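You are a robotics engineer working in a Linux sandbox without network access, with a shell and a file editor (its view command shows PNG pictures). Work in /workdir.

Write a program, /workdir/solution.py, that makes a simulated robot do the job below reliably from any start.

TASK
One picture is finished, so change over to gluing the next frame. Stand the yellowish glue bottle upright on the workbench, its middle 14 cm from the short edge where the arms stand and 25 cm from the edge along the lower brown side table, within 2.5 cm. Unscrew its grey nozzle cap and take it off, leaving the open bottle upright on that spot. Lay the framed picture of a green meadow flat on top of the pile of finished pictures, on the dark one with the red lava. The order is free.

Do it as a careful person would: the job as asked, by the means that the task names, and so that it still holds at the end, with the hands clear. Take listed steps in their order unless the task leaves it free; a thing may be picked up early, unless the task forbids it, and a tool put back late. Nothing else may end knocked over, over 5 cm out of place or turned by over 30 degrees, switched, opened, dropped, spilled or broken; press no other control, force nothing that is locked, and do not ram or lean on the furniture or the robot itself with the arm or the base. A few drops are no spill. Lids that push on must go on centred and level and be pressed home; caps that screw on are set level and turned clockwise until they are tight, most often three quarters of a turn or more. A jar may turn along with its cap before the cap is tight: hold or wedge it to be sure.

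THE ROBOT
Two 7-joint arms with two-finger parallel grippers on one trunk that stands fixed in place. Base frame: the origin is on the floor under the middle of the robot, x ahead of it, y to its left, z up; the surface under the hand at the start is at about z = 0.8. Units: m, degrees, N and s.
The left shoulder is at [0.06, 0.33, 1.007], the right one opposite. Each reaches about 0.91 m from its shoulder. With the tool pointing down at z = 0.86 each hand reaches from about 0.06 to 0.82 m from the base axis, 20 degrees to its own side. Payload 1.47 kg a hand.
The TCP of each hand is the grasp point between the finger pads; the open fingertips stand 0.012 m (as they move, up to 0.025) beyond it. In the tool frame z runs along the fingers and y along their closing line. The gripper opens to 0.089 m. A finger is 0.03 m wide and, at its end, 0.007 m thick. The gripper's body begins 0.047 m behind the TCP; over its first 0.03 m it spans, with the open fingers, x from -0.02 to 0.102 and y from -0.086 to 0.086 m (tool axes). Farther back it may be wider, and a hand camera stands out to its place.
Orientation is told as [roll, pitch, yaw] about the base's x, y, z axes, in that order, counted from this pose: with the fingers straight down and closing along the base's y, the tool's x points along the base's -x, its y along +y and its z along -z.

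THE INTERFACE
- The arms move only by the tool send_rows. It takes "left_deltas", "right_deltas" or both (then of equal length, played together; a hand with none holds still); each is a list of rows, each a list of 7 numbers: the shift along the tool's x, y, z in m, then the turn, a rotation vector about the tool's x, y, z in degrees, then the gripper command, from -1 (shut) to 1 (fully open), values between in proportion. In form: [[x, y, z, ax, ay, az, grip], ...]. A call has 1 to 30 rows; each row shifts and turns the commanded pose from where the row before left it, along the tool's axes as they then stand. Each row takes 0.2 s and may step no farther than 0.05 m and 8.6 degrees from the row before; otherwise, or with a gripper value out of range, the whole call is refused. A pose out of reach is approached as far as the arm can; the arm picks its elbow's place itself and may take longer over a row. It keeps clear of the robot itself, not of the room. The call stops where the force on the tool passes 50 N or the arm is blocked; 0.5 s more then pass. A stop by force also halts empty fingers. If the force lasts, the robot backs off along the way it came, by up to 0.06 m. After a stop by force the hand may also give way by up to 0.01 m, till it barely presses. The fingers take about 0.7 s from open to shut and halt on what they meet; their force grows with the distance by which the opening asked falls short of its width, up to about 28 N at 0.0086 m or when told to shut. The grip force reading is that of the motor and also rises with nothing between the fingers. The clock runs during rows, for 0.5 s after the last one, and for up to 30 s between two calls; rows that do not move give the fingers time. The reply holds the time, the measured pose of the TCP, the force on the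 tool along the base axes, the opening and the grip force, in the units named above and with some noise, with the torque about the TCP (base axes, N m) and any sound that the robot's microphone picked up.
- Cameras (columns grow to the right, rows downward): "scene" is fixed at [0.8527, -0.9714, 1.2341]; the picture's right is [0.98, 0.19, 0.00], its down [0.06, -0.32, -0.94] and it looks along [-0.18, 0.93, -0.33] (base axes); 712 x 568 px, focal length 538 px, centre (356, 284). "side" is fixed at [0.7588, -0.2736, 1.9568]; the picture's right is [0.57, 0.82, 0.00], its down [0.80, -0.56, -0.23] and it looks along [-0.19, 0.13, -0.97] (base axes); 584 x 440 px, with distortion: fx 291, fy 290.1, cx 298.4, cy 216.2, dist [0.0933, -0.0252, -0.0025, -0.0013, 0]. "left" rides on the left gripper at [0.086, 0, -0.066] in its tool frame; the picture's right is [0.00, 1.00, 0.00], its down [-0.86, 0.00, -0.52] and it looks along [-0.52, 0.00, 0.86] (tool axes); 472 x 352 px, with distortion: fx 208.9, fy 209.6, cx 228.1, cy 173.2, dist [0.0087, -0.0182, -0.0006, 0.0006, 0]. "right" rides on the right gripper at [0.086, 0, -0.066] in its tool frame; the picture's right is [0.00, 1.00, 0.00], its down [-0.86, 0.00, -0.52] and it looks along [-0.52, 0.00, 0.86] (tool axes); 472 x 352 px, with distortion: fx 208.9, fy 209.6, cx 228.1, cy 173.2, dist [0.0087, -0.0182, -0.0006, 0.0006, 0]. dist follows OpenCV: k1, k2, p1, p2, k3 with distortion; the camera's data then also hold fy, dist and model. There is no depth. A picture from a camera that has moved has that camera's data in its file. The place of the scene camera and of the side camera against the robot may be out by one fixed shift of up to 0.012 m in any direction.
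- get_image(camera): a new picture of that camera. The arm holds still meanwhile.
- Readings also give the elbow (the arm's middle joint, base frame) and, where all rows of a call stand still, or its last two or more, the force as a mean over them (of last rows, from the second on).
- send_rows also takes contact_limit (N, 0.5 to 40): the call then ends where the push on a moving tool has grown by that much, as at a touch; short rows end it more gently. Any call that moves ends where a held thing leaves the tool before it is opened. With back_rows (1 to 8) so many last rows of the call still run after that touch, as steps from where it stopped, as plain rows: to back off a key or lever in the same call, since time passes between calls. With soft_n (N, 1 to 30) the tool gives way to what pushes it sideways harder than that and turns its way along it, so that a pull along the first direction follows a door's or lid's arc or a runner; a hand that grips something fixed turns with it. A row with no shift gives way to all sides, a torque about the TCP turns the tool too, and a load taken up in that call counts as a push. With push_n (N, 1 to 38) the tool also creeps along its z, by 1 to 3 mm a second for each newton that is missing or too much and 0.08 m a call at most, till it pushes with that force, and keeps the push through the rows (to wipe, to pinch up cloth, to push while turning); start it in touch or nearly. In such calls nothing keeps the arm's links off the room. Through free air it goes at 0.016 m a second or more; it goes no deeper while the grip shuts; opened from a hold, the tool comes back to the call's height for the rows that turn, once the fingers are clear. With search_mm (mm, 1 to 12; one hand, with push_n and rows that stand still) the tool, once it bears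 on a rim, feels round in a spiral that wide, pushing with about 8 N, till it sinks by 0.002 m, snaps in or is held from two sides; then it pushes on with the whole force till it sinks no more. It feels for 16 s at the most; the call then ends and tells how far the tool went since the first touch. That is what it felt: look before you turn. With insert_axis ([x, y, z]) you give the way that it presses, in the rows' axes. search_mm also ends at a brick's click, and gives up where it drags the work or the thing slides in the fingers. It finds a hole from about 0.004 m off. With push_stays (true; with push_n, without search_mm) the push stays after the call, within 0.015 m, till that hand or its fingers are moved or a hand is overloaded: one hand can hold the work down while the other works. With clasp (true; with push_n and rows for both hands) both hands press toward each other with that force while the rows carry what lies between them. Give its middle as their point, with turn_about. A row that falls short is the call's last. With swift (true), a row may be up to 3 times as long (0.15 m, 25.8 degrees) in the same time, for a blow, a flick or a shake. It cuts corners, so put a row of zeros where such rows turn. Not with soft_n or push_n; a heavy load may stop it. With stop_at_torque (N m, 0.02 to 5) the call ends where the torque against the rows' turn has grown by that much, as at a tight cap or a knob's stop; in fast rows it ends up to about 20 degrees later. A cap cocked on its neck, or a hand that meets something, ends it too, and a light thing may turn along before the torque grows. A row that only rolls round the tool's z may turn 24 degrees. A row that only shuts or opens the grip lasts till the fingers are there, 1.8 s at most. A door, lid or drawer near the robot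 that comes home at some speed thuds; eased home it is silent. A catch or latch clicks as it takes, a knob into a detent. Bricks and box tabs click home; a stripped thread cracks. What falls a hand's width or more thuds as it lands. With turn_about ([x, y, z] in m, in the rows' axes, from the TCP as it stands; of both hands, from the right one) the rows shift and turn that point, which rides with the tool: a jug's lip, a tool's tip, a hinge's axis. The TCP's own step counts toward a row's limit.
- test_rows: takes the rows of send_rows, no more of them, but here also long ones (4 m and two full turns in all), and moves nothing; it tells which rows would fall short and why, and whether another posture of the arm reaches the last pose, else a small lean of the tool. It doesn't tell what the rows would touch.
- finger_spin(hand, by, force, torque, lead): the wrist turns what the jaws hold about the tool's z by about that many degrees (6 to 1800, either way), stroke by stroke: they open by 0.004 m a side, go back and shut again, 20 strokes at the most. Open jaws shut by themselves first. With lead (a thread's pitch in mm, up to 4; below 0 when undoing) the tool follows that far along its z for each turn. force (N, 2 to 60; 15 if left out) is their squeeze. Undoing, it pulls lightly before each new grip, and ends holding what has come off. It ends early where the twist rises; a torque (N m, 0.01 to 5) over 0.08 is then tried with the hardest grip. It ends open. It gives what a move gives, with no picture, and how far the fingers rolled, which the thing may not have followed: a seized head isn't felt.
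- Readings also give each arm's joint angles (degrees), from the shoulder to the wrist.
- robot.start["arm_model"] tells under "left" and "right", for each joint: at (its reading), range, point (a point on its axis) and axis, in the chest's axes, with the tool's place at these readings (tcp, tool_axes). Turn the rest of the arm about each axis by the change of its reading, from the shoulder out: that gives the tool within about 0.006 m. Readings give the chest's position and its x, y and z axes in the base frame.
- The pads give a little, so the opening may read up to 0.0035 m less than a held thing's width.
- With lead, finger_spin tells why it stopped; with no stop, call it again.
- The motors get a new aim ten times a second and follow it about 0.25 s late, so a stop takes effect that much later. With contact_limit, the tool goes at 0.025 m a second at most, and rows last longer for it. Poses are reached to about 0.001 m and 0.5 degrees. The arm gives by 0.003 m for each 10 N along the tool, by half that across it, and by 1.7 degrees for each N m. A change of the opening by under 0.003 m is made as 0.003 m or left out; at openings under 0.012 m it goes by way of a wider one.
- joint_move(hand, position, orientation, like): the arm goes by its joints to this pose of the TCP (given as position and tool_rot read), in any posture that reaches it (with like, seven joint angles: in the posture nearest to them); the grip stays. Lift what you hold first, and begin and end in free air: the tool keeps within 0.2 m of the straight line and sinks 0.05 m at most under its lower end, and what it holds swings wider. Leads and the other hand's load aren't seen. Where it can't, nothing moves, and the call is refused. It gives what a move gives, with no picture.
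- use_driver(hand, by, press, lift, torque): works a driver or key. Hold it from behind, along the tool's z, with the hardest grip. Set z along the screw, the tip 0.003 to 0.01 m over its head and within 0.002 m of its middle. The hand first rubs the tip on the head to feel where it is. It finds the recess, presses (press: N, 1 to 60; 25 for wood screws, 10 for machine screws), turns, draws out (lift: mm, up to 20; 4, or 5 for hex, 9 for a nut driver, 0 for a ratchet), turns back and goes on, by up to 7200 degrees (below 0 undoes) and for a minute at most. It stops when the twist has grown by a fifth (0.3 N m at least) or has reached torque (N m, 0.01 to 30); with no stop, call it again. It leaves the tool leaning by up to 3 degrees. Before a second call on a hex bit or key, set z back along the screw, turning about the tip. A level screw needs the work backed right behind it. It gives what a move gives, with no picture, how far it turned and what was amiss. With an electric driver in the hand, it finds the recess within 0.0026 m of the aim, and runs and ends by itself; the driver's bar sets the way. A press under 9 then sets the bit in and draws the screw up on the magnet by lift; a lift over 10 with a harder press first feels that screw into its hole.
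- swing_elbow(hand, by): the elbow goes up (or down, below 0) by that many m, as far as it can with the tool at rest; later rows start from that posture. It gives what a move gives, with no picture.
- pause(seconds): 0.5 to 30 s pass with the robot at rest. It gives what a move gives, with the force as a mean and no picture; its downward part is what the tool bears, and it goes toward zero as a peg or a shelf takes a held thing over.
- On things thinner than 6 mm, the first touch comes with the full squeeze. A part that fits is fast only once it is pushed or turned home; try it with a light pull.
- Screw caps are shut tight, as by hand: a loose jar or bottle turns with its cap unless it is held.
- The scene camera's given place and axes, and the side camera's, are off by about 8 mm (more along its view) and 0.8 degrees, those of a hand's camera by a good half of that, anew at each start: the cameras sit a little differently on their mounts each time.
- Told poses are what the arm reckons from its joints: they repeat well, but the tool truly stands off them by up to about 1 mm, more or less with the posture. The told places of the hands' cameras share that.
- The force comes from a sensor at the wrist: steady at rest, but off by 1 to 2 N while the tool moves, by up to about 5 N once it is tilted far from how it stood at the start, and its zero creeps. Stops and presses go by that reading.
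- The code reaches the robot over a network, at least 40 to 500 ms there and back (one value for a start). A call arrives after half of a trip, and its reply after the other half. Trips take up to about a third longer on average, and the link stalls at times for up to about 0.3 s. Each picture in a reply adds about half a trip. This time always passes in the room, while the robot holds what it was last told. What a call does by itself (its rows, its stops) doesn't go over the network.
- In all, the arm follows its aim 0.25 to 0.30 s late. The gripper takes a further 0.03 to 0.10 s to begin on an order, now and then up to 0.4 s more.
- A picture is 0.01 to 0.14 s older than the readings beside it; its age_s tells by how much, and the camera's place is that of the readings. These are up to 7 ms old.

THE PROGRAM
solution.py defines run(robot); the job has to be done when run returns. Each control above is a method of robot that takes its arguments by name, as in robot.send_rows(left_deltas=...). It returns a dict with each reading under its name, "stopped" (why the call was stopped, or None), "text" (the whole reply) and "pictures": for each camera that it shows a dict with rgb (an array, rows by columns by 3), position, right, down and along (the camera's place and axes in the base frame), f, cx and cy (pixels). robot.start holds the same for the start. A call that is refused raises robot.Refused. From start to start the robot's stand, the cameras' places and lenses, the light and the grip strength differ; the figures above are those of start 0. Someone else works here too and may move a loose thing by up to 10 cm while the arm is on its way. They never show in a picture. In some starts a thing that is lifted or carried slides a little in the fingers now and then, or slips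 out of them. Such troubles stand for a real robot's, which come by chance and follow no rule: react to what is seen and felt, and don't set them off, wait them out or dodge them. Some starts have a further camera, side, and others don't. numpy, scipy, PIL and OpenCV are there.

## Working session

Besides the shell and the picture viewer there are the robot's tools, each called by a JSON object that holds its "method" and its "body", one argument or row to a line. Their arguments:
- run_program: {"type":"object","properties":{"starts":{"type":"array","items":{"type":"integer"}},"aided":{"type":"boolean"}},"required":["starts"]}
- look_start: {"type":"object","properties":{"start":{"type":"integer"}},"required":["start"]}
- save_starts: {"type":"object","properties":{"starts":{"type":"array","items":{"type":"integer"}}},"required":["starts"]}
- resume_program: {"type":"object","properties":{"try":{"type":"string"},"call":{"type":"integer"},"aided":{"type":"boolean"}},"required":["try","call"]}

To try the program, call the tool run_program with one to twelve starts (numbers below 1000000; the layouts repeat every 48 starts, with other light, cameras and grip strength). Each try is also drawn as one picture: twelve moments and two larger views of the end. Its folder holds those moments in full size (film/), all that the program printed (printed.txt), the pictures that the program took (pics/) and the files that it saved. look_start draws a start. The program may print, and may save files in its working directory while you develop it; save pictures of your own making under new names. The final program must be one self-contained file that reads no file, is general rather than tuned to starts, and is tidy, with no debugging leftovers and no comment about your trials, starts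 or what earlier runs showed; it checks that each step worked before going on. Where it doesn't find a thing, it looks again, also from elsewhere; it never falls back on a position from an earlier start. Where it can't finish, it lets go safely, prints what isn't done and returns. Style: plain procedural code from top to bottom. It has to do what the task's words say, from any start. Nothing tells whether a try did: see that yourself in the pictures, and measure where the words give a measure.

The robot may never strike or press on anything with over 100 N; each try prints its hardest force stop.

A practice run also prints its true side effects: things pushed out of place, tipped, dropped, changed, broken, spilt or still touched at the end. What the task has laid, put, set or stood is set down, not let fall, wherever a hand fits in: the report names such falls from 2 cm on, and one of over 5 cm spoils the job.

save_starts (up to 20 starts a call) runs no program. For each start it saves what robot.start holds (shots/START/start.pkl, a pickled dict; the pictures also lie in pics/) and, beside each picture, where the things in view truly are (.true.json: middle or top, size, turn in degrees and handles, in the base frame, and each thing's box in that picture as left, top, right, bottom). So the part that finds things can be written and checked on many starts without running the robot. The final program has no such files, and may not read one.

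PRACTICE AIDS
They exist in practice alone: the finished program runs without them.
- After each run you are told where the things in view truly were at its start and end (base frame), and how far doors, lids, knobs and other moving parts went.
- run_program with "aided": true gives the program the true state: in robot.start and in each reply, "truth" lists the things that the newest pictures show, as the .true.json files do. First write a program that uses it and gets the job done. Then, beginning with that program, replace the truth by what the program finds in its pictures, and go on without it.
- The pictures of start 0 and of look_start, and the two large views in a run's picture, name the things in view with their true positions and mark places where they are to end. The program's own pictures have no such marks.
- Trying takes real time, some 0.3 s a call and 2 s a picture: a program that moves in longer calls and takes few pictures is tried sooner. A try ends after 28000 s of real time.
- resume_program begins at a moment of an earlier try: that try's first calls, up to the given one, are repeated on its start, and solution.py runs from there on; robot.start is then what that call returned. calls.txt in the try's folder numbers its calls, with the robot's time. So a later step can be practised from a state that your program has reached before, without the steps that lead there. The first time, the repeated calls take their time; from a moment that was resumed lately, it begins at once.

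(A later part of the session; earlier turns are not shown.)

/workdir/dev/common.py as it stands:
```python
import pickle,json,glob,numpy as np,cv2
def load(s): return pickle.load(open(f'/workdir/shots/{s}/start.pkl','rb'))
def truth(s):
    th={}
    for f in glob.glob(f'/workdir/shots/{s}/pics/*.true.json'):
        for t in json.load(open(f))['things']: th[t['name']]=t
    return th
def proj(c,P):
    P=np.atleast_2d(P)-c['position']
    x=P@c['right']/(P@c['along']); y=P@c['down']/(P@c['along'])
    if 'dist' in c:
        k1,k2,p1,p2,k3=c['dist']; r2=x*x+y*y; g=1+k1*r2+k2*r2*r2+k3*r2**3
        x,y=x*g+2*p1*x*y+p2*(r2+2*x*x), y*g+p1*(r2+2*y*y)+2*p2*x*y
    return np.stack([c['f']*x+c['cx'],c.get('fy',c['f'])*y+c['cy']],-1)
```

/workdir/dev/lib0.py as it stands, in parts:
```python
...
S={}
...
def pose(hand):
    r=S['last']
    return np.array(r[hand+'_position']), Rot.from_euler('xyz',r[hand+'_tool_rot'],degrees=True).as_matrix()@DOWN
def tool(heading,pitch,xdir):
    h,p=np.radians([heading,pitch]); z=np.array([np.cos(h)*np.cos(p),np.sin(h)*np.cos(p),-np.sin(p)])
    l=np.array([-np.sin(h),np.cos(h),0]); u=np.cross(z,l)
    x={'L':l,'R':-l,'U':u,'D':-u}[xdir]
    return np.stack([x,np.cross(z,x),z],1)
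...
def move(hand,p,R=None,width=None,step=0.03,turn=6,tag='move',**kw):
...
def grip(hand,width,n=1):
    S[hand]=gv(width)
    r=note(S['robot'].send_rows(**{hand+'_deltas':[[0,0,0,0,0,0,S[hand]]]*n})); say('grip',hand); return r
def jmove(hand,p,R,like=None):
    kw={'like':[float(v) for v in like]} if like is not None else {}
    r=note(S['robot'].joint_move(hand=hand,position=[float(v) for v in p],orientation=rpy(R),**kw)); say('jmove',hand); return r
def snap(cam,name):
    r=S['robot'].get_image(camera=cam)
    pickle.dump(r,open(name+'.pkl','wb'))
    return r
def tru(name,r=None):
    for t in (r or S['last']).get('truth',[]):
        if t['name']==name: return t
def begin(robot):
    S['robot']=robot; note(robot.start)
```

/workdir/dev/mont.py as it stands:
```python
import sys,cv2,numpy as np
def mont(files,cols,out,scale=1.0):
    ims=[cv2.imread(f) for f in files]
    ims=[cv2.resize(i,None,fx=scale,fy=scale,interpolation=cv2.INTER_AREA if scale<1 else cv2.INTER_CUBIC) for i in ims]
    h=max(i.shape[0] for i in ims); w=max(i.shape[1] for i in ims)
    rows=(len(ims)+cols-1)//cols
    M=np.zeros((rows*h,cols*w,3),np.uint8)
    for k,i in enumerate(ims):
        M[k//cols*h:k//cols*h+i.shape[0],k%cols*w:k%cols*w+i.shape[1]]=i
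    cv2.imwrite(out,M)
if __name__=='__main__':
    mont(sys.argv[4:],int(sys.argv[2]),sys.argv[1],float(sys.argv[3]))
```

View /workdir/runs/004_start11/film.png

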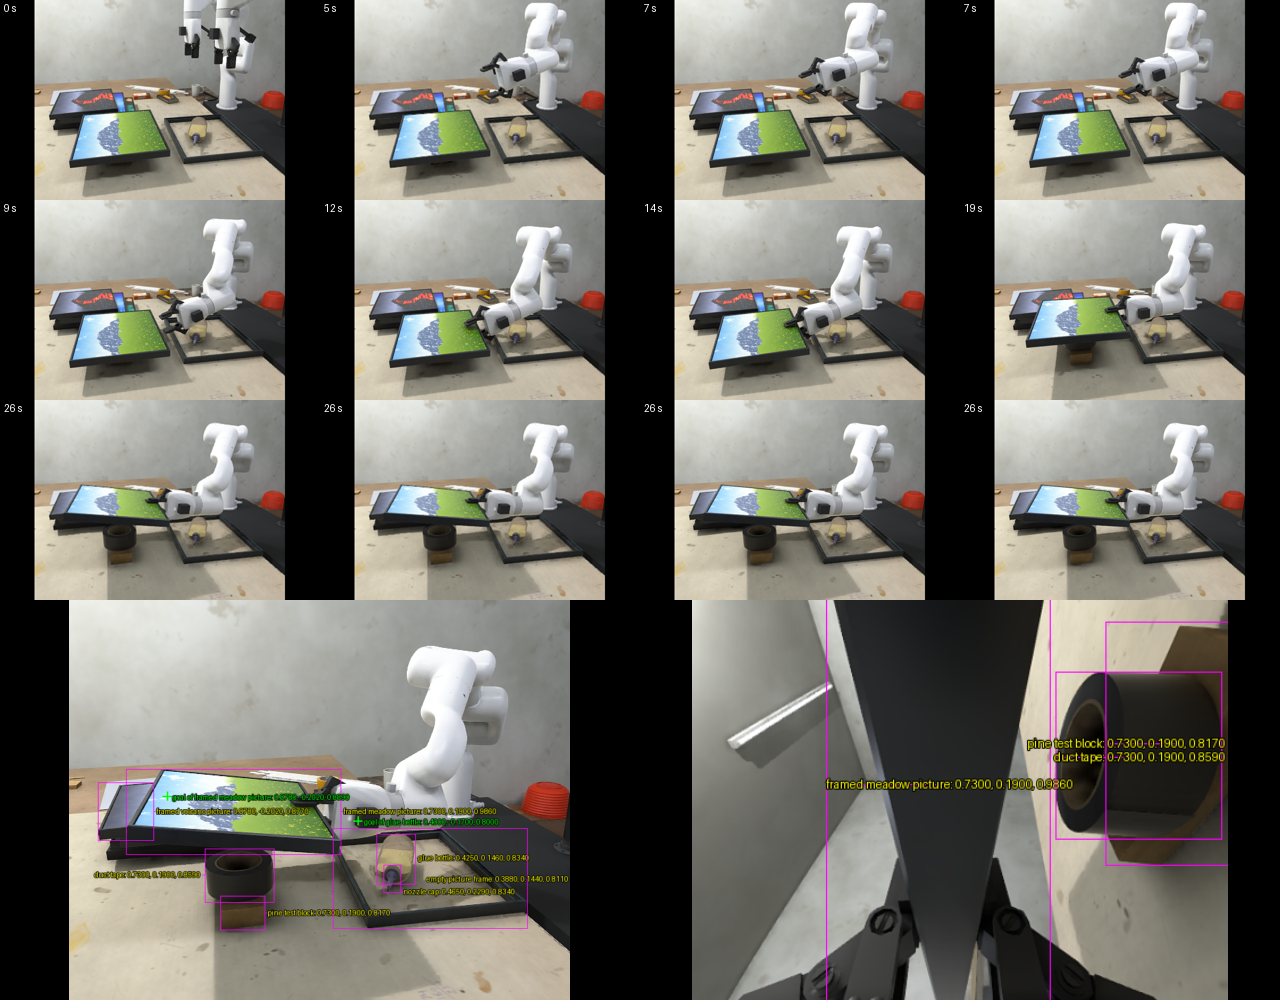

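```bash
cd /workdir; python3 dev/mont.py dev/m1.png 3 1 runs/004_start11/pics/{005_right,008_right,011_right,014_right,019_right,024_right}.png; cat > dev/cams.py <<'E'
import sys; sys.path.insert(0,'dev')
from common import *
from scipy.spatial.transform import Rotation as Rot
np.set_printoptions(precision=4,suppress=True,linewidth=220)
for s in range(0,48,3):
    d=load(s)
    for h in ('left','right'):
        c=d['pictures'][h]; R=Rot.from_euler('xyz',d[h+'_tool_rot'],degrees=True).as_matrix()@np.diag([-1,1,-1])
        print(s,h,R.T@(c['position']-d[h+'_position']),R.T@c['along'],c['f'],c['fy'],c['cx'],c['cy'],c['dist'],c['rgb'].shape)
    c=d['pictures']['scene']; print('   scene',c['f'],c['rgb'].shape,c.get('dist'), 'side',d['pictures']['side']['position'],d['pictures']['side']['f'])
E
python3 dev/cams.py; python3 dev/mont.py dev/m2.png 4 0.85 shots/{2,3,4,6,7,8,9,10,12,13,14,15,16,17,18,19}/pics/000_left.png
```

```text
0 left [ 0.0869  0.0002 -0.0666] [-0.5166  0.0013  0.8562] 208.9 209.6 228.1 173.2 [ 0.0087 -0.0182 -0.0006  0.0006  0.    ] (352, 472, 3)
0 right [ 0.0862  0.0002 -0.067 ] [-0.5169  0.0006  0.856 ] 208.9 209.6 228.1 173.2 [ 0.0087 -0.0182 -0.0006  0.0006  0.    ] (352, 472, 3)
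   scene 537.7 (568, 712, 3) None side [ 0.7588 -0.2736  1.9568] 291.0
3 left [ 0.0859  0.0004 -0.067 ] [-0.5156 -0.0005  0.8568] 208.9 209.6 228.1 173.2 [ 0.0087 -0.0182 -0.0006  0.0006  0.    ] (352, 472, 3)
3 right [ 0.0865 -0.0003 -0.0668] [-0.5164  0.0004  0.8563] 208.9 209.6 228.1 173.2 [ 0.0087 -0.0182 -0.0006  0.0006  0.    ] (352, 472, 3)
   scene 613.7 (568, 712, 3) None side [ 0.8073 -0.2897  1.9451] 294.0
6 left [ 0.0865  0.0006 -0.0671] [-0.5167  0.0009  0.8562] 208.9 209.6 228.1 173.2 [ 0.0087 -0.0182 -0.0006  0.0006  0.    ] (352, 472, 3)
6 right [ 0.0859  0.     -0.067 ] [-0.5166  0.0004  0.8562] 208.9 209.6 228.1 173.2 [ 0.0087 -0.0182 -0.0006  0.0006  0.    ] (352, 472, 3)
   scene 659.7 (568, 712, 3) None side [0.938  0.0776 1.9496] 516.3
9 left [ 0.0871 -0.0003 -0.0671] [-0.5177  0.0002  0.8555] 208.9 209.6 228.1 173.2 [ 0.0087 -0.0182 -0.0006  0.0006  0.    ] (352, 472, 3)
9 right [ 0.0866  0.0002 -0.0669] [-0.5183  0.0007  0.8552] 208.9 209.6 228.1 173.2 [ 0.0087 -0.0182 -0.0006  0.0006  0.    ] (352, 472, 3)
   scene 529.3 (568, 712, 3) None side [0.6508 0.2549 1.9627] 452.9
12 left [ 0.0862  0.0008 -0.0667] [-0.5152  0.0007  0.857 ] 208.9 209.6 228.1 173.2 [ 0.0087 -0.0182 -0.0006  0.0006  0.    ] (352, 472, 3)
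12 right [ 0.0862 -0.0001 -0.0668] [-0.5159 -0.0005  0.8567] 208.9 209.6 228.1 173.2 [ 0.0087 -0.0182 -0.0006  0.0006  0.    ] (352, 472, 3)
   scene 592.0 (568, 712, 3) None side [ 0.9874 -0.1481  1.9272] 333.6
15 left [ 0.086  -0.0002 -0.0668] [-0.5171  0.0009  0.8559] 208.9 209.6 228.1 173.2 [ 0.0087 -0.0182 -0.0006  0.0006  0.    ] (352, 472, 3)
15 right [ 0.0865  0.     -0.0667] [-0.5178  0.0001  0.8555] 208.9 209.6 228.1 173.2 [ 0.0087 -0.0182 -0.0006  0.0006  0.    ] (352, 472, 3)
   scene 631.0 (568, 712, 3) None side [ 0.8481 -0.3636  1.9123] 306.5
18 left [ 0.087   0.0001 -0.0668] [-0.5168  0.0001  0.8561] 208.9 209.6 228.1 173.2 [ 0.0087 -0.0182 -0.0006  0.0006  0.    ] (352, 472, 3)
18 right [ 0.0861  0.0002 -0.0667] [-0.5178  0.0006  0.8555] 208.9 209.6 228.1 173.2 [ 0.0087 -0.0182 -0.0006  0.0006  0.    ] (352, 472, 3)
   scene 617.1 (568, 712, 3) None side [ 0.936  -0.1015  2.3128] 463.3
21 left [ 0.0859 -0.0001 -0.0668] [-0.5177 -0.0008  0.8556] 208.9 209.6 228.1 173.2 [ 0.0087 -0.0182 -0.0006  0.0006  0.    ] (352, 472, 3)
21 right [ 0.0864 -0.0006 -0.0669] [-0.5168 -0.0005  0.8561] 208.9 209.6 228.1 173.2 [ 0.0087 -0.0182 -0.0006  0.0006  0.    ] (352, 472, 3)
   scene 780.3 (568, 712, 3) None side [0.1639 0.0584 2.2932] 569.7
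24 left [ 0.0861  0.0009 -0.0673] [-0.5163 -0.0003  0.8563] 208.9 209.6 228.1 173.2 [ 0.0087 -0.0182 -0.0006  0.0006  0.    ] (352, 472, 3)
24 right [ 0.0865 -0.0003 -0.0671] [-0.5156 -0.0003  0.8568] 208.9 209.6 228.1 173.2 [ 0.0087 -0.0182 -0.0006  0.0006  0.    ] (352, 472, 3)
   scene 536.8 (568, 712, 3) None side [ 0.9346 -0.1061  1.9332] 342.1
27 left [ 0.0863 -0.0007 -0.0672] [-0.516   0.0005  0.8566] 208.9 209.6 228.1 173.2 [ 0.0087 -0.0182 -0.0006  0.0006  0.    ] (352, 472, 3)
27 right [ 0.0867  0.0003 -0.0667] [-0.5168  0.0008  0.8561] 208.9 209.6 228.1 173.2 [ 0.0087 -0.0182 -0.0006  0.0006  0.    ] (352, 472, 3)
   scene 638.1 (568, 712, 3) None side [ 0.8294 -0.287   1.9305] 305.3
30 left [ 0.0869  0.0005 -0.0671] [-0.5179 -0.0008  0.8555] 208.9 209.6 228.1 173.2 [ 0.0087 -0.0182 -0.0006  0.0006  0.    ] (352, 472, 3)
30 right [ 0.0862 -0.0001 -0.0669] [-0.5181 -0.001   0.8553] 208.9 209.6 228.1 173.2 [ 0.0087 -0.0182 -0.0006  0.0006  0.    ] (352, 472, 3)
   scene 594.2 (568, 712, 3) None side [ 0.7804 -0.2039  1.9615] 325.5
33 left [ 0.0865 -0.0004 -0.067 ] [-0.5155 -0.0007  0.8569] 208.9 209.6 228.1 173.2 [ 0.0087 -0.0182 -0.0006  0.0006  0.    ] (352, 472, 3)
33 right [ 0.0863  0.0003 -0.0668] [-0.5157 -0.0011  0.8568] 208.9 209.6 228.1 173.2 [ 0.0087 -0.0182 -0.0006  0.0006  0.    ] (352, 472, 3)
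   scene 738.3 (568, 712, 3) None side [0.9196 0.0139 1.943 ] 485.6
36 left [ 0.0858  0.0007 -0.067 ] [-0.5173  0.0005  0.8558] 208.9 209.6 228.1 173.2 [ 0.0087 -0.0182 -0.0006  0.0006  0.    ] (352, 472, 3)
36 right [ 0.0862 -0.0004 -0.0669] [-0.5173  0.0011  0.8558] 208.9 209.6 228.1 173.2 [ 0.0087 -0.0182 -0.0006  0.0006  0.    ] (352, 472, 3)
   scene 778.2 (568, 712, 3) None side [0.3464 0.0438 1.967 ] 404.6
39 left [ 0.0864  0.0009 -0.0667] [-0.5166 -0.0008  0.8563] 208.9 209.6 228.1 173.2 [ 0.0087 -0.0182 -0.0006  0.0006  0.    ] (352, 472, 3)
39 right [ 0.0862  0.0003 -0.0668] [-0.516  -0.0011  0.8566] 208.9 209.6 228.1 173.2 [ 0.0087 -0.0182 -0.0006  0.0006  0.    ] (352, 472, 3)
   scene 590.3 (568, 712, 3) None side [ 0.7117 -0.3899  1.9171] 376.4
42 left [ 0.0857 -0.0001 -0.0664] [-0.5176  0.0027  0.8556] 208.9 209.6 228.1 173.2 [ 0.0087 -0.0182 -0.0006  0.0006  0.    ] (352, 472, 3)
42 right [ 0.0867  0.     -0.0665] [-0.5183  0.0017  0.8552] 208.9 209.6 228.1 173.2 [ 0.0087 -0.0182 -0.0006  0.0006  0.    ] (352, 472, 3)
   scene 502.1 (568, 712, 3) None side [ 0.9565 -0.1061  1.9251] 344.0
45 left [ 0.0866  0.0006 -0.0668] [-0.5171  0.0009  0.856 ] 208.9 209.6 228.1 173.2 [ 0.0087 -0.0182 -0.0006  0.0006  0.    ] (352, 472, 3)
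45 right [ 0.086   0.0002 -0.0671] [-0.5168 -0.0004  0.856 ] 208.9 209.6 228.1 173.2 [ 0.0087 -0.0182 -0.0006  0.0006  0.    ] (352, 472, 3)
   scene 609.7 (568, 712, 3) None side [0.9699 0.0153 1.9242] 470.7
```

View /workdir/dev/m1.png

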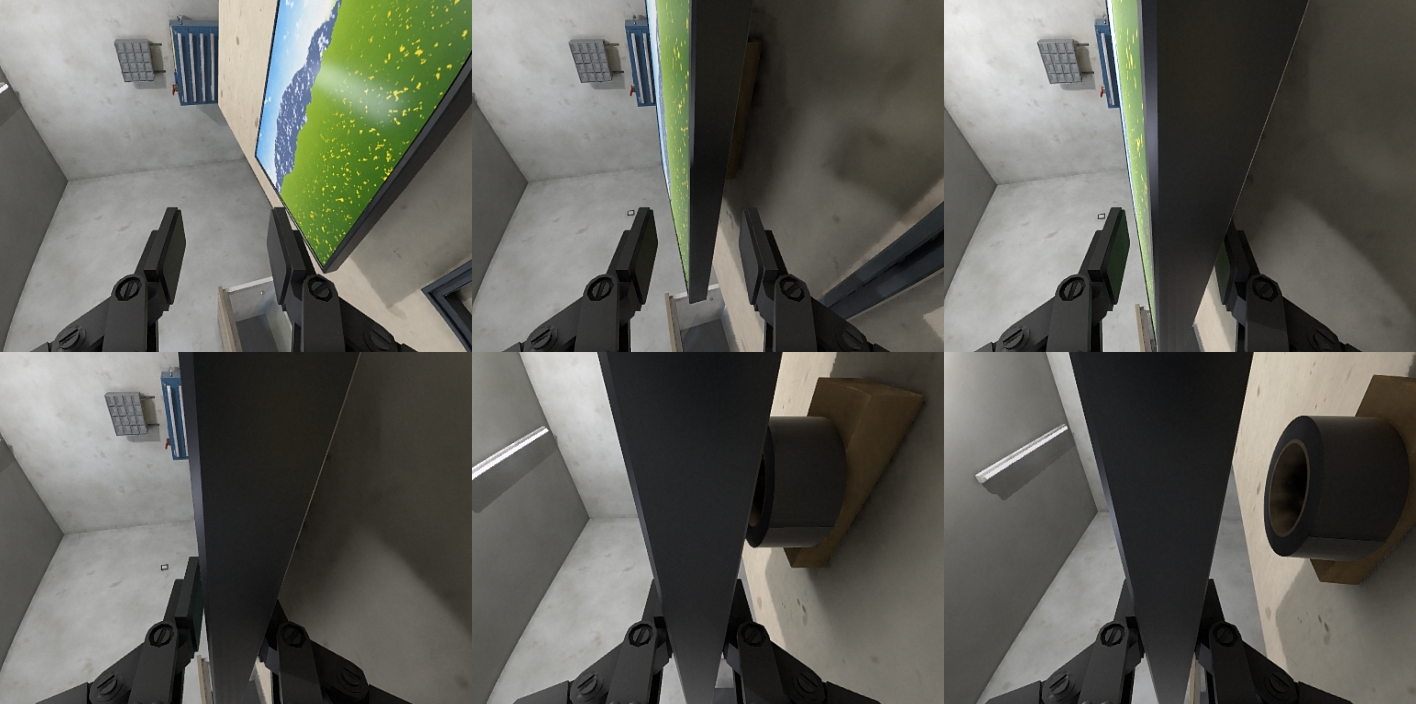

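View /workdir/dev/m2.png

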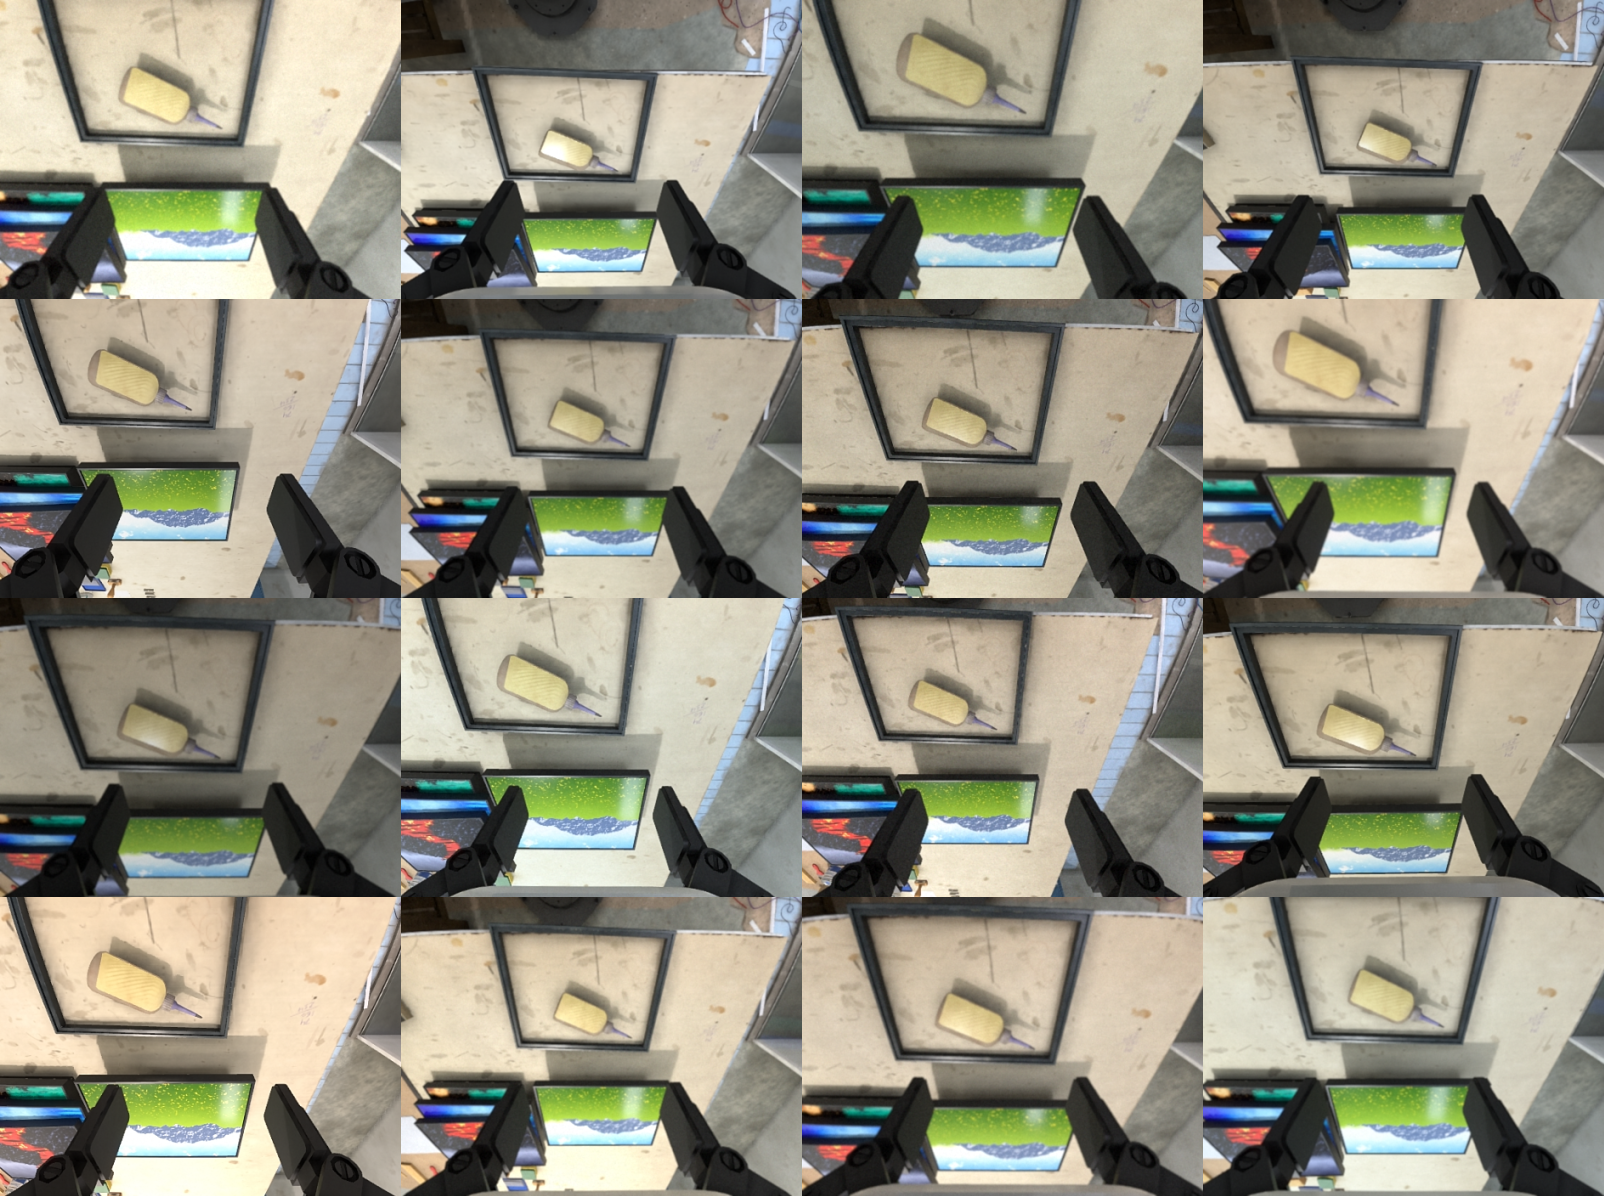

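```bash
cd /workdir; cat dev/lib0.py > solution.py; cat >> solution.py <<'E'
def rz(a): return Rot.from_euler('z',a,degrees=True).as_matrix()
def uv(a): return np.array([np.cos(np.radians(a)),np.sin(np.radians(a)),0])
def report(tag):
    r=snap('scene',tag)
    for n in ('framed meadow picture','framed volcano picture','glue bottle','nozzle cap'):
        t=tru(n,r)
        if t: print('   ',n,t['centre'],t['yaw'],t['tilt'],t['foot_top_z'])
def run(robot):
    begin(robot)
    m=np.array(tru('framed meadow picture')['centre']); v=np.array(tru('framed volcano picture')['centre'])
    vy=tru('framed volcano picture')['yaw']+90
    jmove('left',[0.5,0.48,1.2],rz(-45)@tool(0,45,'U'))
    snap('left','l0')
    h='right'; hd=8; d=0.008
    R=tool(hd,22,'L')
    g=m+[-0.1395+d,0,0]
    pre=g-0.055*R[:,2]
    jmove(h,pre+[0,0,0.15],R,[50,55,-10,75,-110,40,45])
    grip(h,0.05)
    move(h,pre)
    snap('right','r0'); snap('left','l1')
    move(h,g,contact_limit=4)
    report('s0')
    move(h,g+[0,0,0.012],tool(hd,16,'L'),width=0.036,step=0.004)
    report('s1')
    move(h,g+[0,0,0.025],tool(hd,9,'L'),width=0.0,step=0.003)
    report('s2')
    move(h,g+[0,0,0.045],tool(hd,0,'L'),step=0.005,turn=2)
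    report('s3'); snap('left','l2')
    for i in range(3): grip(h,0,3)
    over=0.08
    t=v-(0.1395-d+over)*uv(vy)
    move(h,t+[0,0,0.045],tool(hd+vy,0,'L'),step=0.015,turn=2)
    report('s4'); snap('left','l3')
    move(h,t+[0,0,0.015],step=0.002,contact_limit=2)
    report('s5')
    move(h,t+[0,0,0.022],width=0.034)
    report('s6')
    move(h,t+[0,0,0.024]-0.05*uv(hd+vy),step=0.01)
    report('s7'); snap('left','l4')
    p,_=pose(h)
    move(h,p+[0,0,0.1])
    Rp=tool(vy,45,'U')
    e=v-0.1395*uv(vy)
    q=e-(over+0.04)*uv(vy); q[2]=0.895+0.0195
    r=jmove(h,q+[0,0,0.08],Rp,S['last']['right_joint angles'])
    move(h,q,width=0.089)
    for k in range(1,7):
        move(h,q+uv(vy)*(over+0.04-0.0195)*k/6,step=0.004)
        report('p%d'%k)
    move(h,pose(h)[0]-0.03*uv(vy)+[0,0,0.05])
    report('end'); snap('left','l5')
E
```

```text
(no output)
```

{"method": "run_program", "body": {
  "starts": [6],
  "aided": true
}}

```text
start 6: the program ran to its end; ended at 52 s after 47 calls; force stops 0; side effects: none; picture: runs/005_start6/film.png
truly, at the start (base frame, m): glue bottle middle [0.475, 0.146, 0.834], turned -26.0 degrees; workbench front top [0.49, -0.03, 0.8], turned -90.0 degrees; framed meadow picture middle [0.78, 0.19, 0.877], turned -90.0 degrees; framed volcano picture middle [0.928, -0.202, 0.877], turned -86.0 degrees; empty picture frame middle [0.438, 0.144, 0.811], turned -92.0 degrees; nozzle cap middle [0.515, 0.229, 0.834], turned -26.0 degrees; staple gun middle [0.476, -0.366, 0.811], turned -73.0 degrees; staple gun lever middle [0.432, -0.368, 0.811], turned to -0.0 degrees (shut 0.0, open 26.0); staple magazine middle [0.512, -0.386, 0.811], slid to 0.0003 (shut 0.0, open 0.09)
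truly, at the end (base frame, m): glue bottle middle [0.475, 0.146, 0.834], turned -26.0 degrees; workbench front top [0.49, -0.03, 0.8], turned -90.0 degrees; framed meadow picture middle [0.92, -0.203, 0.899], turned -86.0 degrees; framed volcano picture middle [0.931, -0.202, 0.877], turned -86.0 degrees; framed night sky picture middle [0.877, -0.195, 0.855], turned -90.0 degrees; framed lagoon picture middle [0.868, -0.198, 0.833], turned -1.0 degrees; framed sunset picture middle [0.88, -0.2, 0.811], turned 0.0 degrees; moulding length middle [0.715, -0.449, 0.782], turned -1.0 degrees; board offcut middle [0.543, -0.383, 0.801], turned -90.0 degrees; staple magazine middle [0.512, -0.386, 0.811], slid to 0.0003 (shut 0.0, open 0.09); staple gun middle [0.476, -0.366, 0.811], turned -73.0 degrees; magazine catch middle [0.506, -0.429, 0.811], turned to -0.0 degrees (shut 0.0, open 28.0); staple box middle [0.613, -0.518, 0.789], turned 179.0 degrees; staple gun lever middle [0.432, -0.368, 0.811], turned to -0.0 degrees (shut 0.0, open 26.0); duct tape middle [0.78, 0.19, 0.859], turned -90.0 degrees; moulding chip middle [0.508, -0.525, 0.777], turned -90.0 degrees
truly, parts that move: staple gun lever turns from 0 (shut) to 26 (open) degrees: -0 at the start, -0 to -0 on the way, -0 at the end; staple magazine slides from 0 (shut) to 90 (open) mm: 0.3 at the start, 0.3 to 0.3 on the way, 0.3 at the end; magazine catch turns from 0 (shut) to 28 (open) degrees: -0 at the start, -0 to -0 on the way, -0 at the end
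q [42.4, 31.5, -48.3, 102.0, -110.2, -21.1, 124.7]  
    framed meadow picture [0.854, -0.209, 0.899] -86.0 0 [0.888, 0.91]
    framed volcano picture [0.928, -0.202, 0.877] -86.0 0 [0.866, 0.888]
    glue bottle [0.475, 0.146, 0.834] -26.0 90 [0.796, 0.872]
move t=43.9 [0.7029, -0.218, 0.914] [0.1, 44.9, -176.0] F [-1.0, -1.0, 0.6] M [0.04, -0.02, -0.06] open 0.0887 0.1 q [42.4, 36.5, -50.5, 96.3, -110.1, -24.4, 128.2]  
    framed meadow picture [0.855, -0.209, 0.899] -86.0 0 [0.888, 0.91]
    framed volcano picture [0.928, -0.202, 0.877] -86.0 0 [0.866, 0.888]
    glue bottle [0.475, 0.146, 0.834] -26.0 90 [0.796, 0.872]
move t=45.6 [0.7187, -0.2162, 0.9145] [0.0, 44.9, -176.0] F [-0.4, -0.4, -0.2] M [0.08, -0.03, 0.02] open 0.0887 0.0 q [41.6, 41.0, -52.2, 90.5, -110.1, -27.8, 131.7]  
    framed meadow picture [0.871, -0.207, 0.899] -86.0 0 [0.888, 0.91]
    framed volcano picture [0.928, -0.202, 0.877] -86.0 0 [0.866, 0.888]
    glue bottle [0.475, 0.146, 0.834] -26.0 90 [0.796, 0.872]
move t=47.2 [0.7351, -0.2155, 0.9147] [0.0, 44.8, -176.0] F [-0.9, -0.4, 0.4] M [0.07, 0.01, 0.02] open 0.0887 0.0 q [40.1, 45.6, -53.8, 84.1, -110.1, -31.1, 135.3]  
    framed meadow picture [0.887, -0.206, 0.899] -86.0 0 [0.888, 0.91]
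    framed volcano picture [0.928, -0.202, 0.877] -86.0 0 [0.866, 0.888]
    glue bottle [0.475, 0.146, 0.834] -26.0 90 [0.796, 0.872]
move t=48.9 [0.7526, -0.2145, 0.9153] [-0.1, 44.9, -176.0] F [-0.9, -0.2, 2.5] M [0.08, 0.03, -0.01] open 0.0887 0.1 q [38.1, 50.6, -55.5, 76.4, -110.1, -34.6, 139.7]  
    framed meadow picture [0.904, -0.205, 0.899] -86.0 0 [0.888, 0.91]
    framed volcano picture [0.928, -0.202, 0.877] -86.0 0 [0.866, 0.888]
    glue bottle [0.475, 0.146, 0.834] -26.0 90 [0.796, 0.872]
move t=50.5 [0.7696, -0.2133, 0.9159] [-0.2, 44.9, -176.1] F [-2.9, -0.7, 4.4] M [0.23, 0.01, 0.06] open 0.0887 0.1 q [35.4, 55.5, -57.2, 68.0, -110.2, -38.1, 144.7]  
    framed meadow picture [0.92, -0.203, 0.899] -86.0 0 [0.888, 0.91]
    framed volcano picture [0.931, -0.202, 0.877] -86.0 0 [0.866, 0.888]
    glue bottle [0.475, 0.146, 0.834] -26.0 90 [0.796, 0.872]
move t=51.7 [0.7406, -0.2154, 0.9635] [0.0, 44.9, -176.0] F [0.3, -0.5, 0.5] M [0.06, 0.08, -0.01] open 0.0887 0.1 q [41.2, 48.3, -61.5, 74.7, -113.9, -40.2, 144.9]  
    framed meadow picture [0.92, -0.203, 0.899] -86.0 0 [0.888, 0.91]
    framed volcano picture [0.931, -0.202, 0.877] -86.0 0 [0.866, 0.888]
    glue bottle [0.475, 0.146, 0.834] -26.0 90 [0.796, 0.872]
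```

```bash
cd /workdir; grep -v -e glue -e nozzle runs/005_start6/printed.txt | head -48 | cut -c1-210; ls runs/005_start6/pics | grep png | tr '\n' ' '; python3 dev/mont.py dev/m1.png 3 1 $(ls runs/005_start6/pics/*left.png | tail -n +2)
```

```text
jmove t=2.0 [0.4998, 0.4803, 1.2002] [0.3, 44.9, 135.1] F [0.6, -0.6, -0.2] M [0.08, 0.05, 0.0] open 0.0887 0.0 q [18.4, -17.6, -47.7, 103.5, 30.9, 77.0, -78.4]  
jmove t=6.0 [0.5976, 0.1832, 1.0473] [68.0, 0.1, -81.9] F [0.8, -0.8, -0.2] M [0.06, 0.01, 0.03] open 0.0887 0.1 q [52.9, 28.0, -2.2, 88.4, -86.0, 38.7, 15.3]  
grip t=7.1 [0.5976, 0.1832, 1.0473] [68.0, 0.0, -81.9] F [0.9, -1.0, 0.0] M [0.07, 0.03, 0.06] open 0.0499 0.0 q [52.9, 28.0, -2.2, 88.4, -86.0, 38.7, 15.2]  
move t=8.8 [0.5983, 0.1822, 0.8977] [68.0, 0.0, -82.0] F [0.8, -0.5, -0.2] M [0.04, 0.02, 0.0] open 0.0499 0.0 q [55.0, 40.5, -4.9, 89.9, -101.6, 38.8, 37.7]  
move t=11.8 [0.649, 0.1906, 0.8772] [68.0, 0.0, -82.0] F [0.7, -0.4, -0.2] M [0.04, 0.0, -0.02] open 0.0499 0.0 q [51.0, 50.0, -4.8, 77.4, -100.4, 35.3, 34.1]  
    framed meadow picture [0.78, 0.19, 0.877] -90.0 0 [0.866, 0.888]
    framed volcano picture [0.928, -0.202, 0.877] -86.0 0 [0.866, 0.888]
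move t=13.0 [0.6478, 0.1896, 0.889] [73.9, 0.1, -81.8] F [0.0, -0.7, -0.6] M [0.04, 0.08, -0.01] open 0.036 0.2 q [53.8, 49.4, -7.3, 79.4, -107.6, 38.9, 42.1]  
    framed meadow picture [0.781, 0.19, 0.879] -90.0 2 [0.861, 0.896]
    framed volcano picture [0.928, -0.202, 0.877] -86.0 0 [0.866, 0.888]
move t=14.7 [0.6481, 0.1905, 0.9002] [80.6, -0.1, -82.1] F [0.7, -1.2, -2.0] M [0.03, 0.2, 0.06] open 0.0217 22.0 q [56.6, 50.0, -9.4, 80.3, -113.3, 44.5, 48.7]  
    framed meadow picture [0.784, 0.19, 0.883] -90.0 7 [0.851, 0.916]
    framed volcano picture [0.928, -0.202, 0.877] -86.0 0 [0.866, 0.888]
move t=16.3 [0.6492, 0.1903, 0.9241] [90.5, 0.2, -81.9] F [0.9, -1.1, -3.5] M [0.0, 0.46, 0.06] open 0.0217 21.9 q [59.9, 50.6, -12.1, 81.8, -120.3, 52.8, 56.6]  
    framed meadow picture [0.786, 0.191, 0.923] -90.0 1 [0.91, 0.936]
    framed volcano picture [0.928, -0.202, 0.877] -86.0 0 [0.866, 0.888]
grip t=17.7 [0.6488, 0.1902, 0.9237] [90.4, 0.2, -81.9] F [0.5, -0.9, -3.4] M [-0.01, 0.46, 0.02] open 0.0217 21.9 q [59.9, 50.6, -12.1, 81.9, -120.2, 52.7, 56.6]  
grip t=18.8 [0.6488, 0.1902, 0.9237] [90.4, 0.2, -81.9] F [0.7, -1.0, -3.5] M [-0.01, 0.46, 0.04] open 0.0217 21.9 q [59.9, 50.6, -12.1, 81.9, -120.2, 52.7, 56.6]  
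grip t=20.0 [0.6488, 0.1902, 0.9237] [90.4, 0.2, -81.9] F [0.5, -1.0, -3.6] M [0.0, 0.44, 0.02] open 0.0217 21.3 q [59.9, 50.6, -12.1, 81.9, -120.2, 52.7, 56.6]  
move t=26.4 [0.7153, -0.216, 0.9243] [90.2, -0.4, -78.2] F [0.8, -0.8, -3.5] M [-0.03, 0.45, 0.02] open 0.022 22.3 q [65.3, 44.7, -57.9, 123.0, -175.2, 58.1, 123.8]  
    framed meadow picture [0.852, -0.207, 0.922] -86.0 1 [0.908, 0.936]
    framed volcano picture [0.928, -0.202, 0.877] -86.0 0 [0.866, 0.888]
move t=30.3 [0.7173, -0.218, 0.8992] [90.8, -0.2, -78.2] F [1.6, -1.2, -2.4] M [0.17, 0.19, 0.09] open 0.0217 21.6 q [63.0, 48.7, -55.1, 122.3, -172.5, 61.4, 124.4] STOP stopped in row 15 (right hand): the forc
    framed meadow picture [0.854, -0.209, 0.899] -86.0 0 [0.888, 0.91]
    framed volcano picture [0.928, -0.202, 0.877] -86.0 0 [0.866, 0.888]
move t=31.6 [0.7173, -0.2165, 0.8994] [90.1, -0.1, -78.2] F [0.8, -1.2, 0.2] M [0.0, 0.01, 0.07] open 0.0344 0.1 q [63.1, 48.2, -55.2, 122.1, -173.1, 60.4, 124.5]  
    framed meadow picture [0.854, -0.209, 0.899] -86.0 0 [0.888, 0.91]
    framed volcano picture [0.928, -0.202, 0.877] -86.0 0 [0.866, 0.888]
move t=33.5 [0.6684, -0.2269, 0.9008] [90.1, -0.1, -78.1] F [1.2, -1.2, -0.1] M [0.0, -0.02, 0.08] open 0.0344 0.1 q [68.4, 42.0, -57.6, 133.4, -173.6, 65.4, 121.8]  
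    framed meadow picture [0.854, -0.209, 0.899] -86.0 0 [0.888, 0.91]
    framed volcano picture [0.928, -0.202, 0.877] -86.0 0 [0.866, 0.888]
move t=35.2 [0.6668, -0.2263, 0.9908] [90.9, -0.2, -78.4] F [1.4, -1.5, -0.1] M [0.0, -0.03, 0.13] open 0.0344 0.1 q [92.2, 88.8, -87.3, 133.4, -175.8, 52.9, 175.6]  
jmove t=38.1 [0.669, -0.22, 0.9952] [0.0, 44.9, -175.8] F [0.6, -0.6, 0.2] M [0.08, 0.07, 0.01] open 0.0344 0.0 q [55.4, 31.6, -65.9, 94.8, -123.6, -33.2, 142.7]  
move t=40.0 [0.6693, -0.2183, 0.9134] [0.0, 44.9, -176.0] F [0.4, -0.6, -0.3] M [0.08, 0.0, 0.0] open 0.0887 0.1 q [42.6, 27.2, -46.0, 106.9, -110.7, -17.4, 122.7]  
move t=42.3 [0.6858, -0.2211, 0.915] [0.0, 44.9, -176.0] F [0.5, -0.5, 0.2] M [0.06, 0.05, 0.0] open 0.0887 0.0 q [42.4, 31.5, -48.3, 102.0, -110.2, -21.1, 124.7]  
    framed meadow picture [0.854, -0.209, 0.899] -86.0 0 [0.888, 0.91]
    framed volcano picture [0.928, -0.202, 0.877] -86.0 0 [0.866, 0.888]
move t=43.9 [0.7029, -0.218, 0.914] [0.1, 44.9, -176.0] F [-1.0, -1.0, 0.6] M [0.04, -0.02, -0.06] open 0.0887 0.1 q [42.4, 36.5, -50.5, 96.3, -110.1, -24.4, 128.2]  
    framed meadow picture [0.855, -0.209, 0.899] -86.0 0 [0.888, 0.91]
    framed volcano picture [0.928, -0.202, 0.877] -86.0 0 [0.866, 0.888]
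move t=45.6 [0.7187, -0.2162, 0.9145] [0.0, 44.9, -176.0] F [-0.4, -0.4, -0.2] M [0.08, -0.03, 0.02] open 0.0887 0.0 q [41.6, 41.0, -52.2, 90.5, -110.1, -27.8, 131.7]  
    framed meadow picture [0.871, -0.207, 0.899] -86.0 0 [0.888, 0.91]
    framed volcano picture [0.928, -0.202, 0.877] -86.0 0 [0.866, 0.888]
move t=47.2 [0.7351, -0.2155, 0.9147] [0.0, 44.8, -176.0] F [-0.9, -0.4, 0.4] M [0.07, 0.01, 0.02] open 0.0887 0.0 q [40.1, 45.6, -53.8, 84.1, -110.1, -31.1, 135.3]  
    framed meadow picture [0.887, -0.206, 0.899] -86.0 0 [0.888, 0.91]
    framed volcano picture [0.928, -0.202, 0.877] -86.0 0 [0.866, 0.888]
move t=48.9 [0.7526, -0.2145, 0.9153] [-0.1, 44.9, -176.0] F [-0.9, -0.2, 2.5] M [0.08, 0.03, -0.01] open 0.0887 0.1 q [38.1, 50.6, -55.5, 76.4, -110.1, -34.6, 139.7]  
    framed meadow picture [0.904, -0.205, 0.899] -86.0 0 [0.888, 0.91]
000_left.png 000_right.png 000_scene.png 000_side.png 002_left.png 007_right.png 008_left.png 011_scene.png 013_scene.png 015_scene.png 017_scene.png 018_left.png 024_scene.png 025_left.png 027_scene.png 029_scene.png 031_scene.png 032_left.png 038_scene.png 040_scene.png 042_scene.png 044_scene.png 046_scene.png 048_scene.png 050_scene.png 051_left.png 
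```

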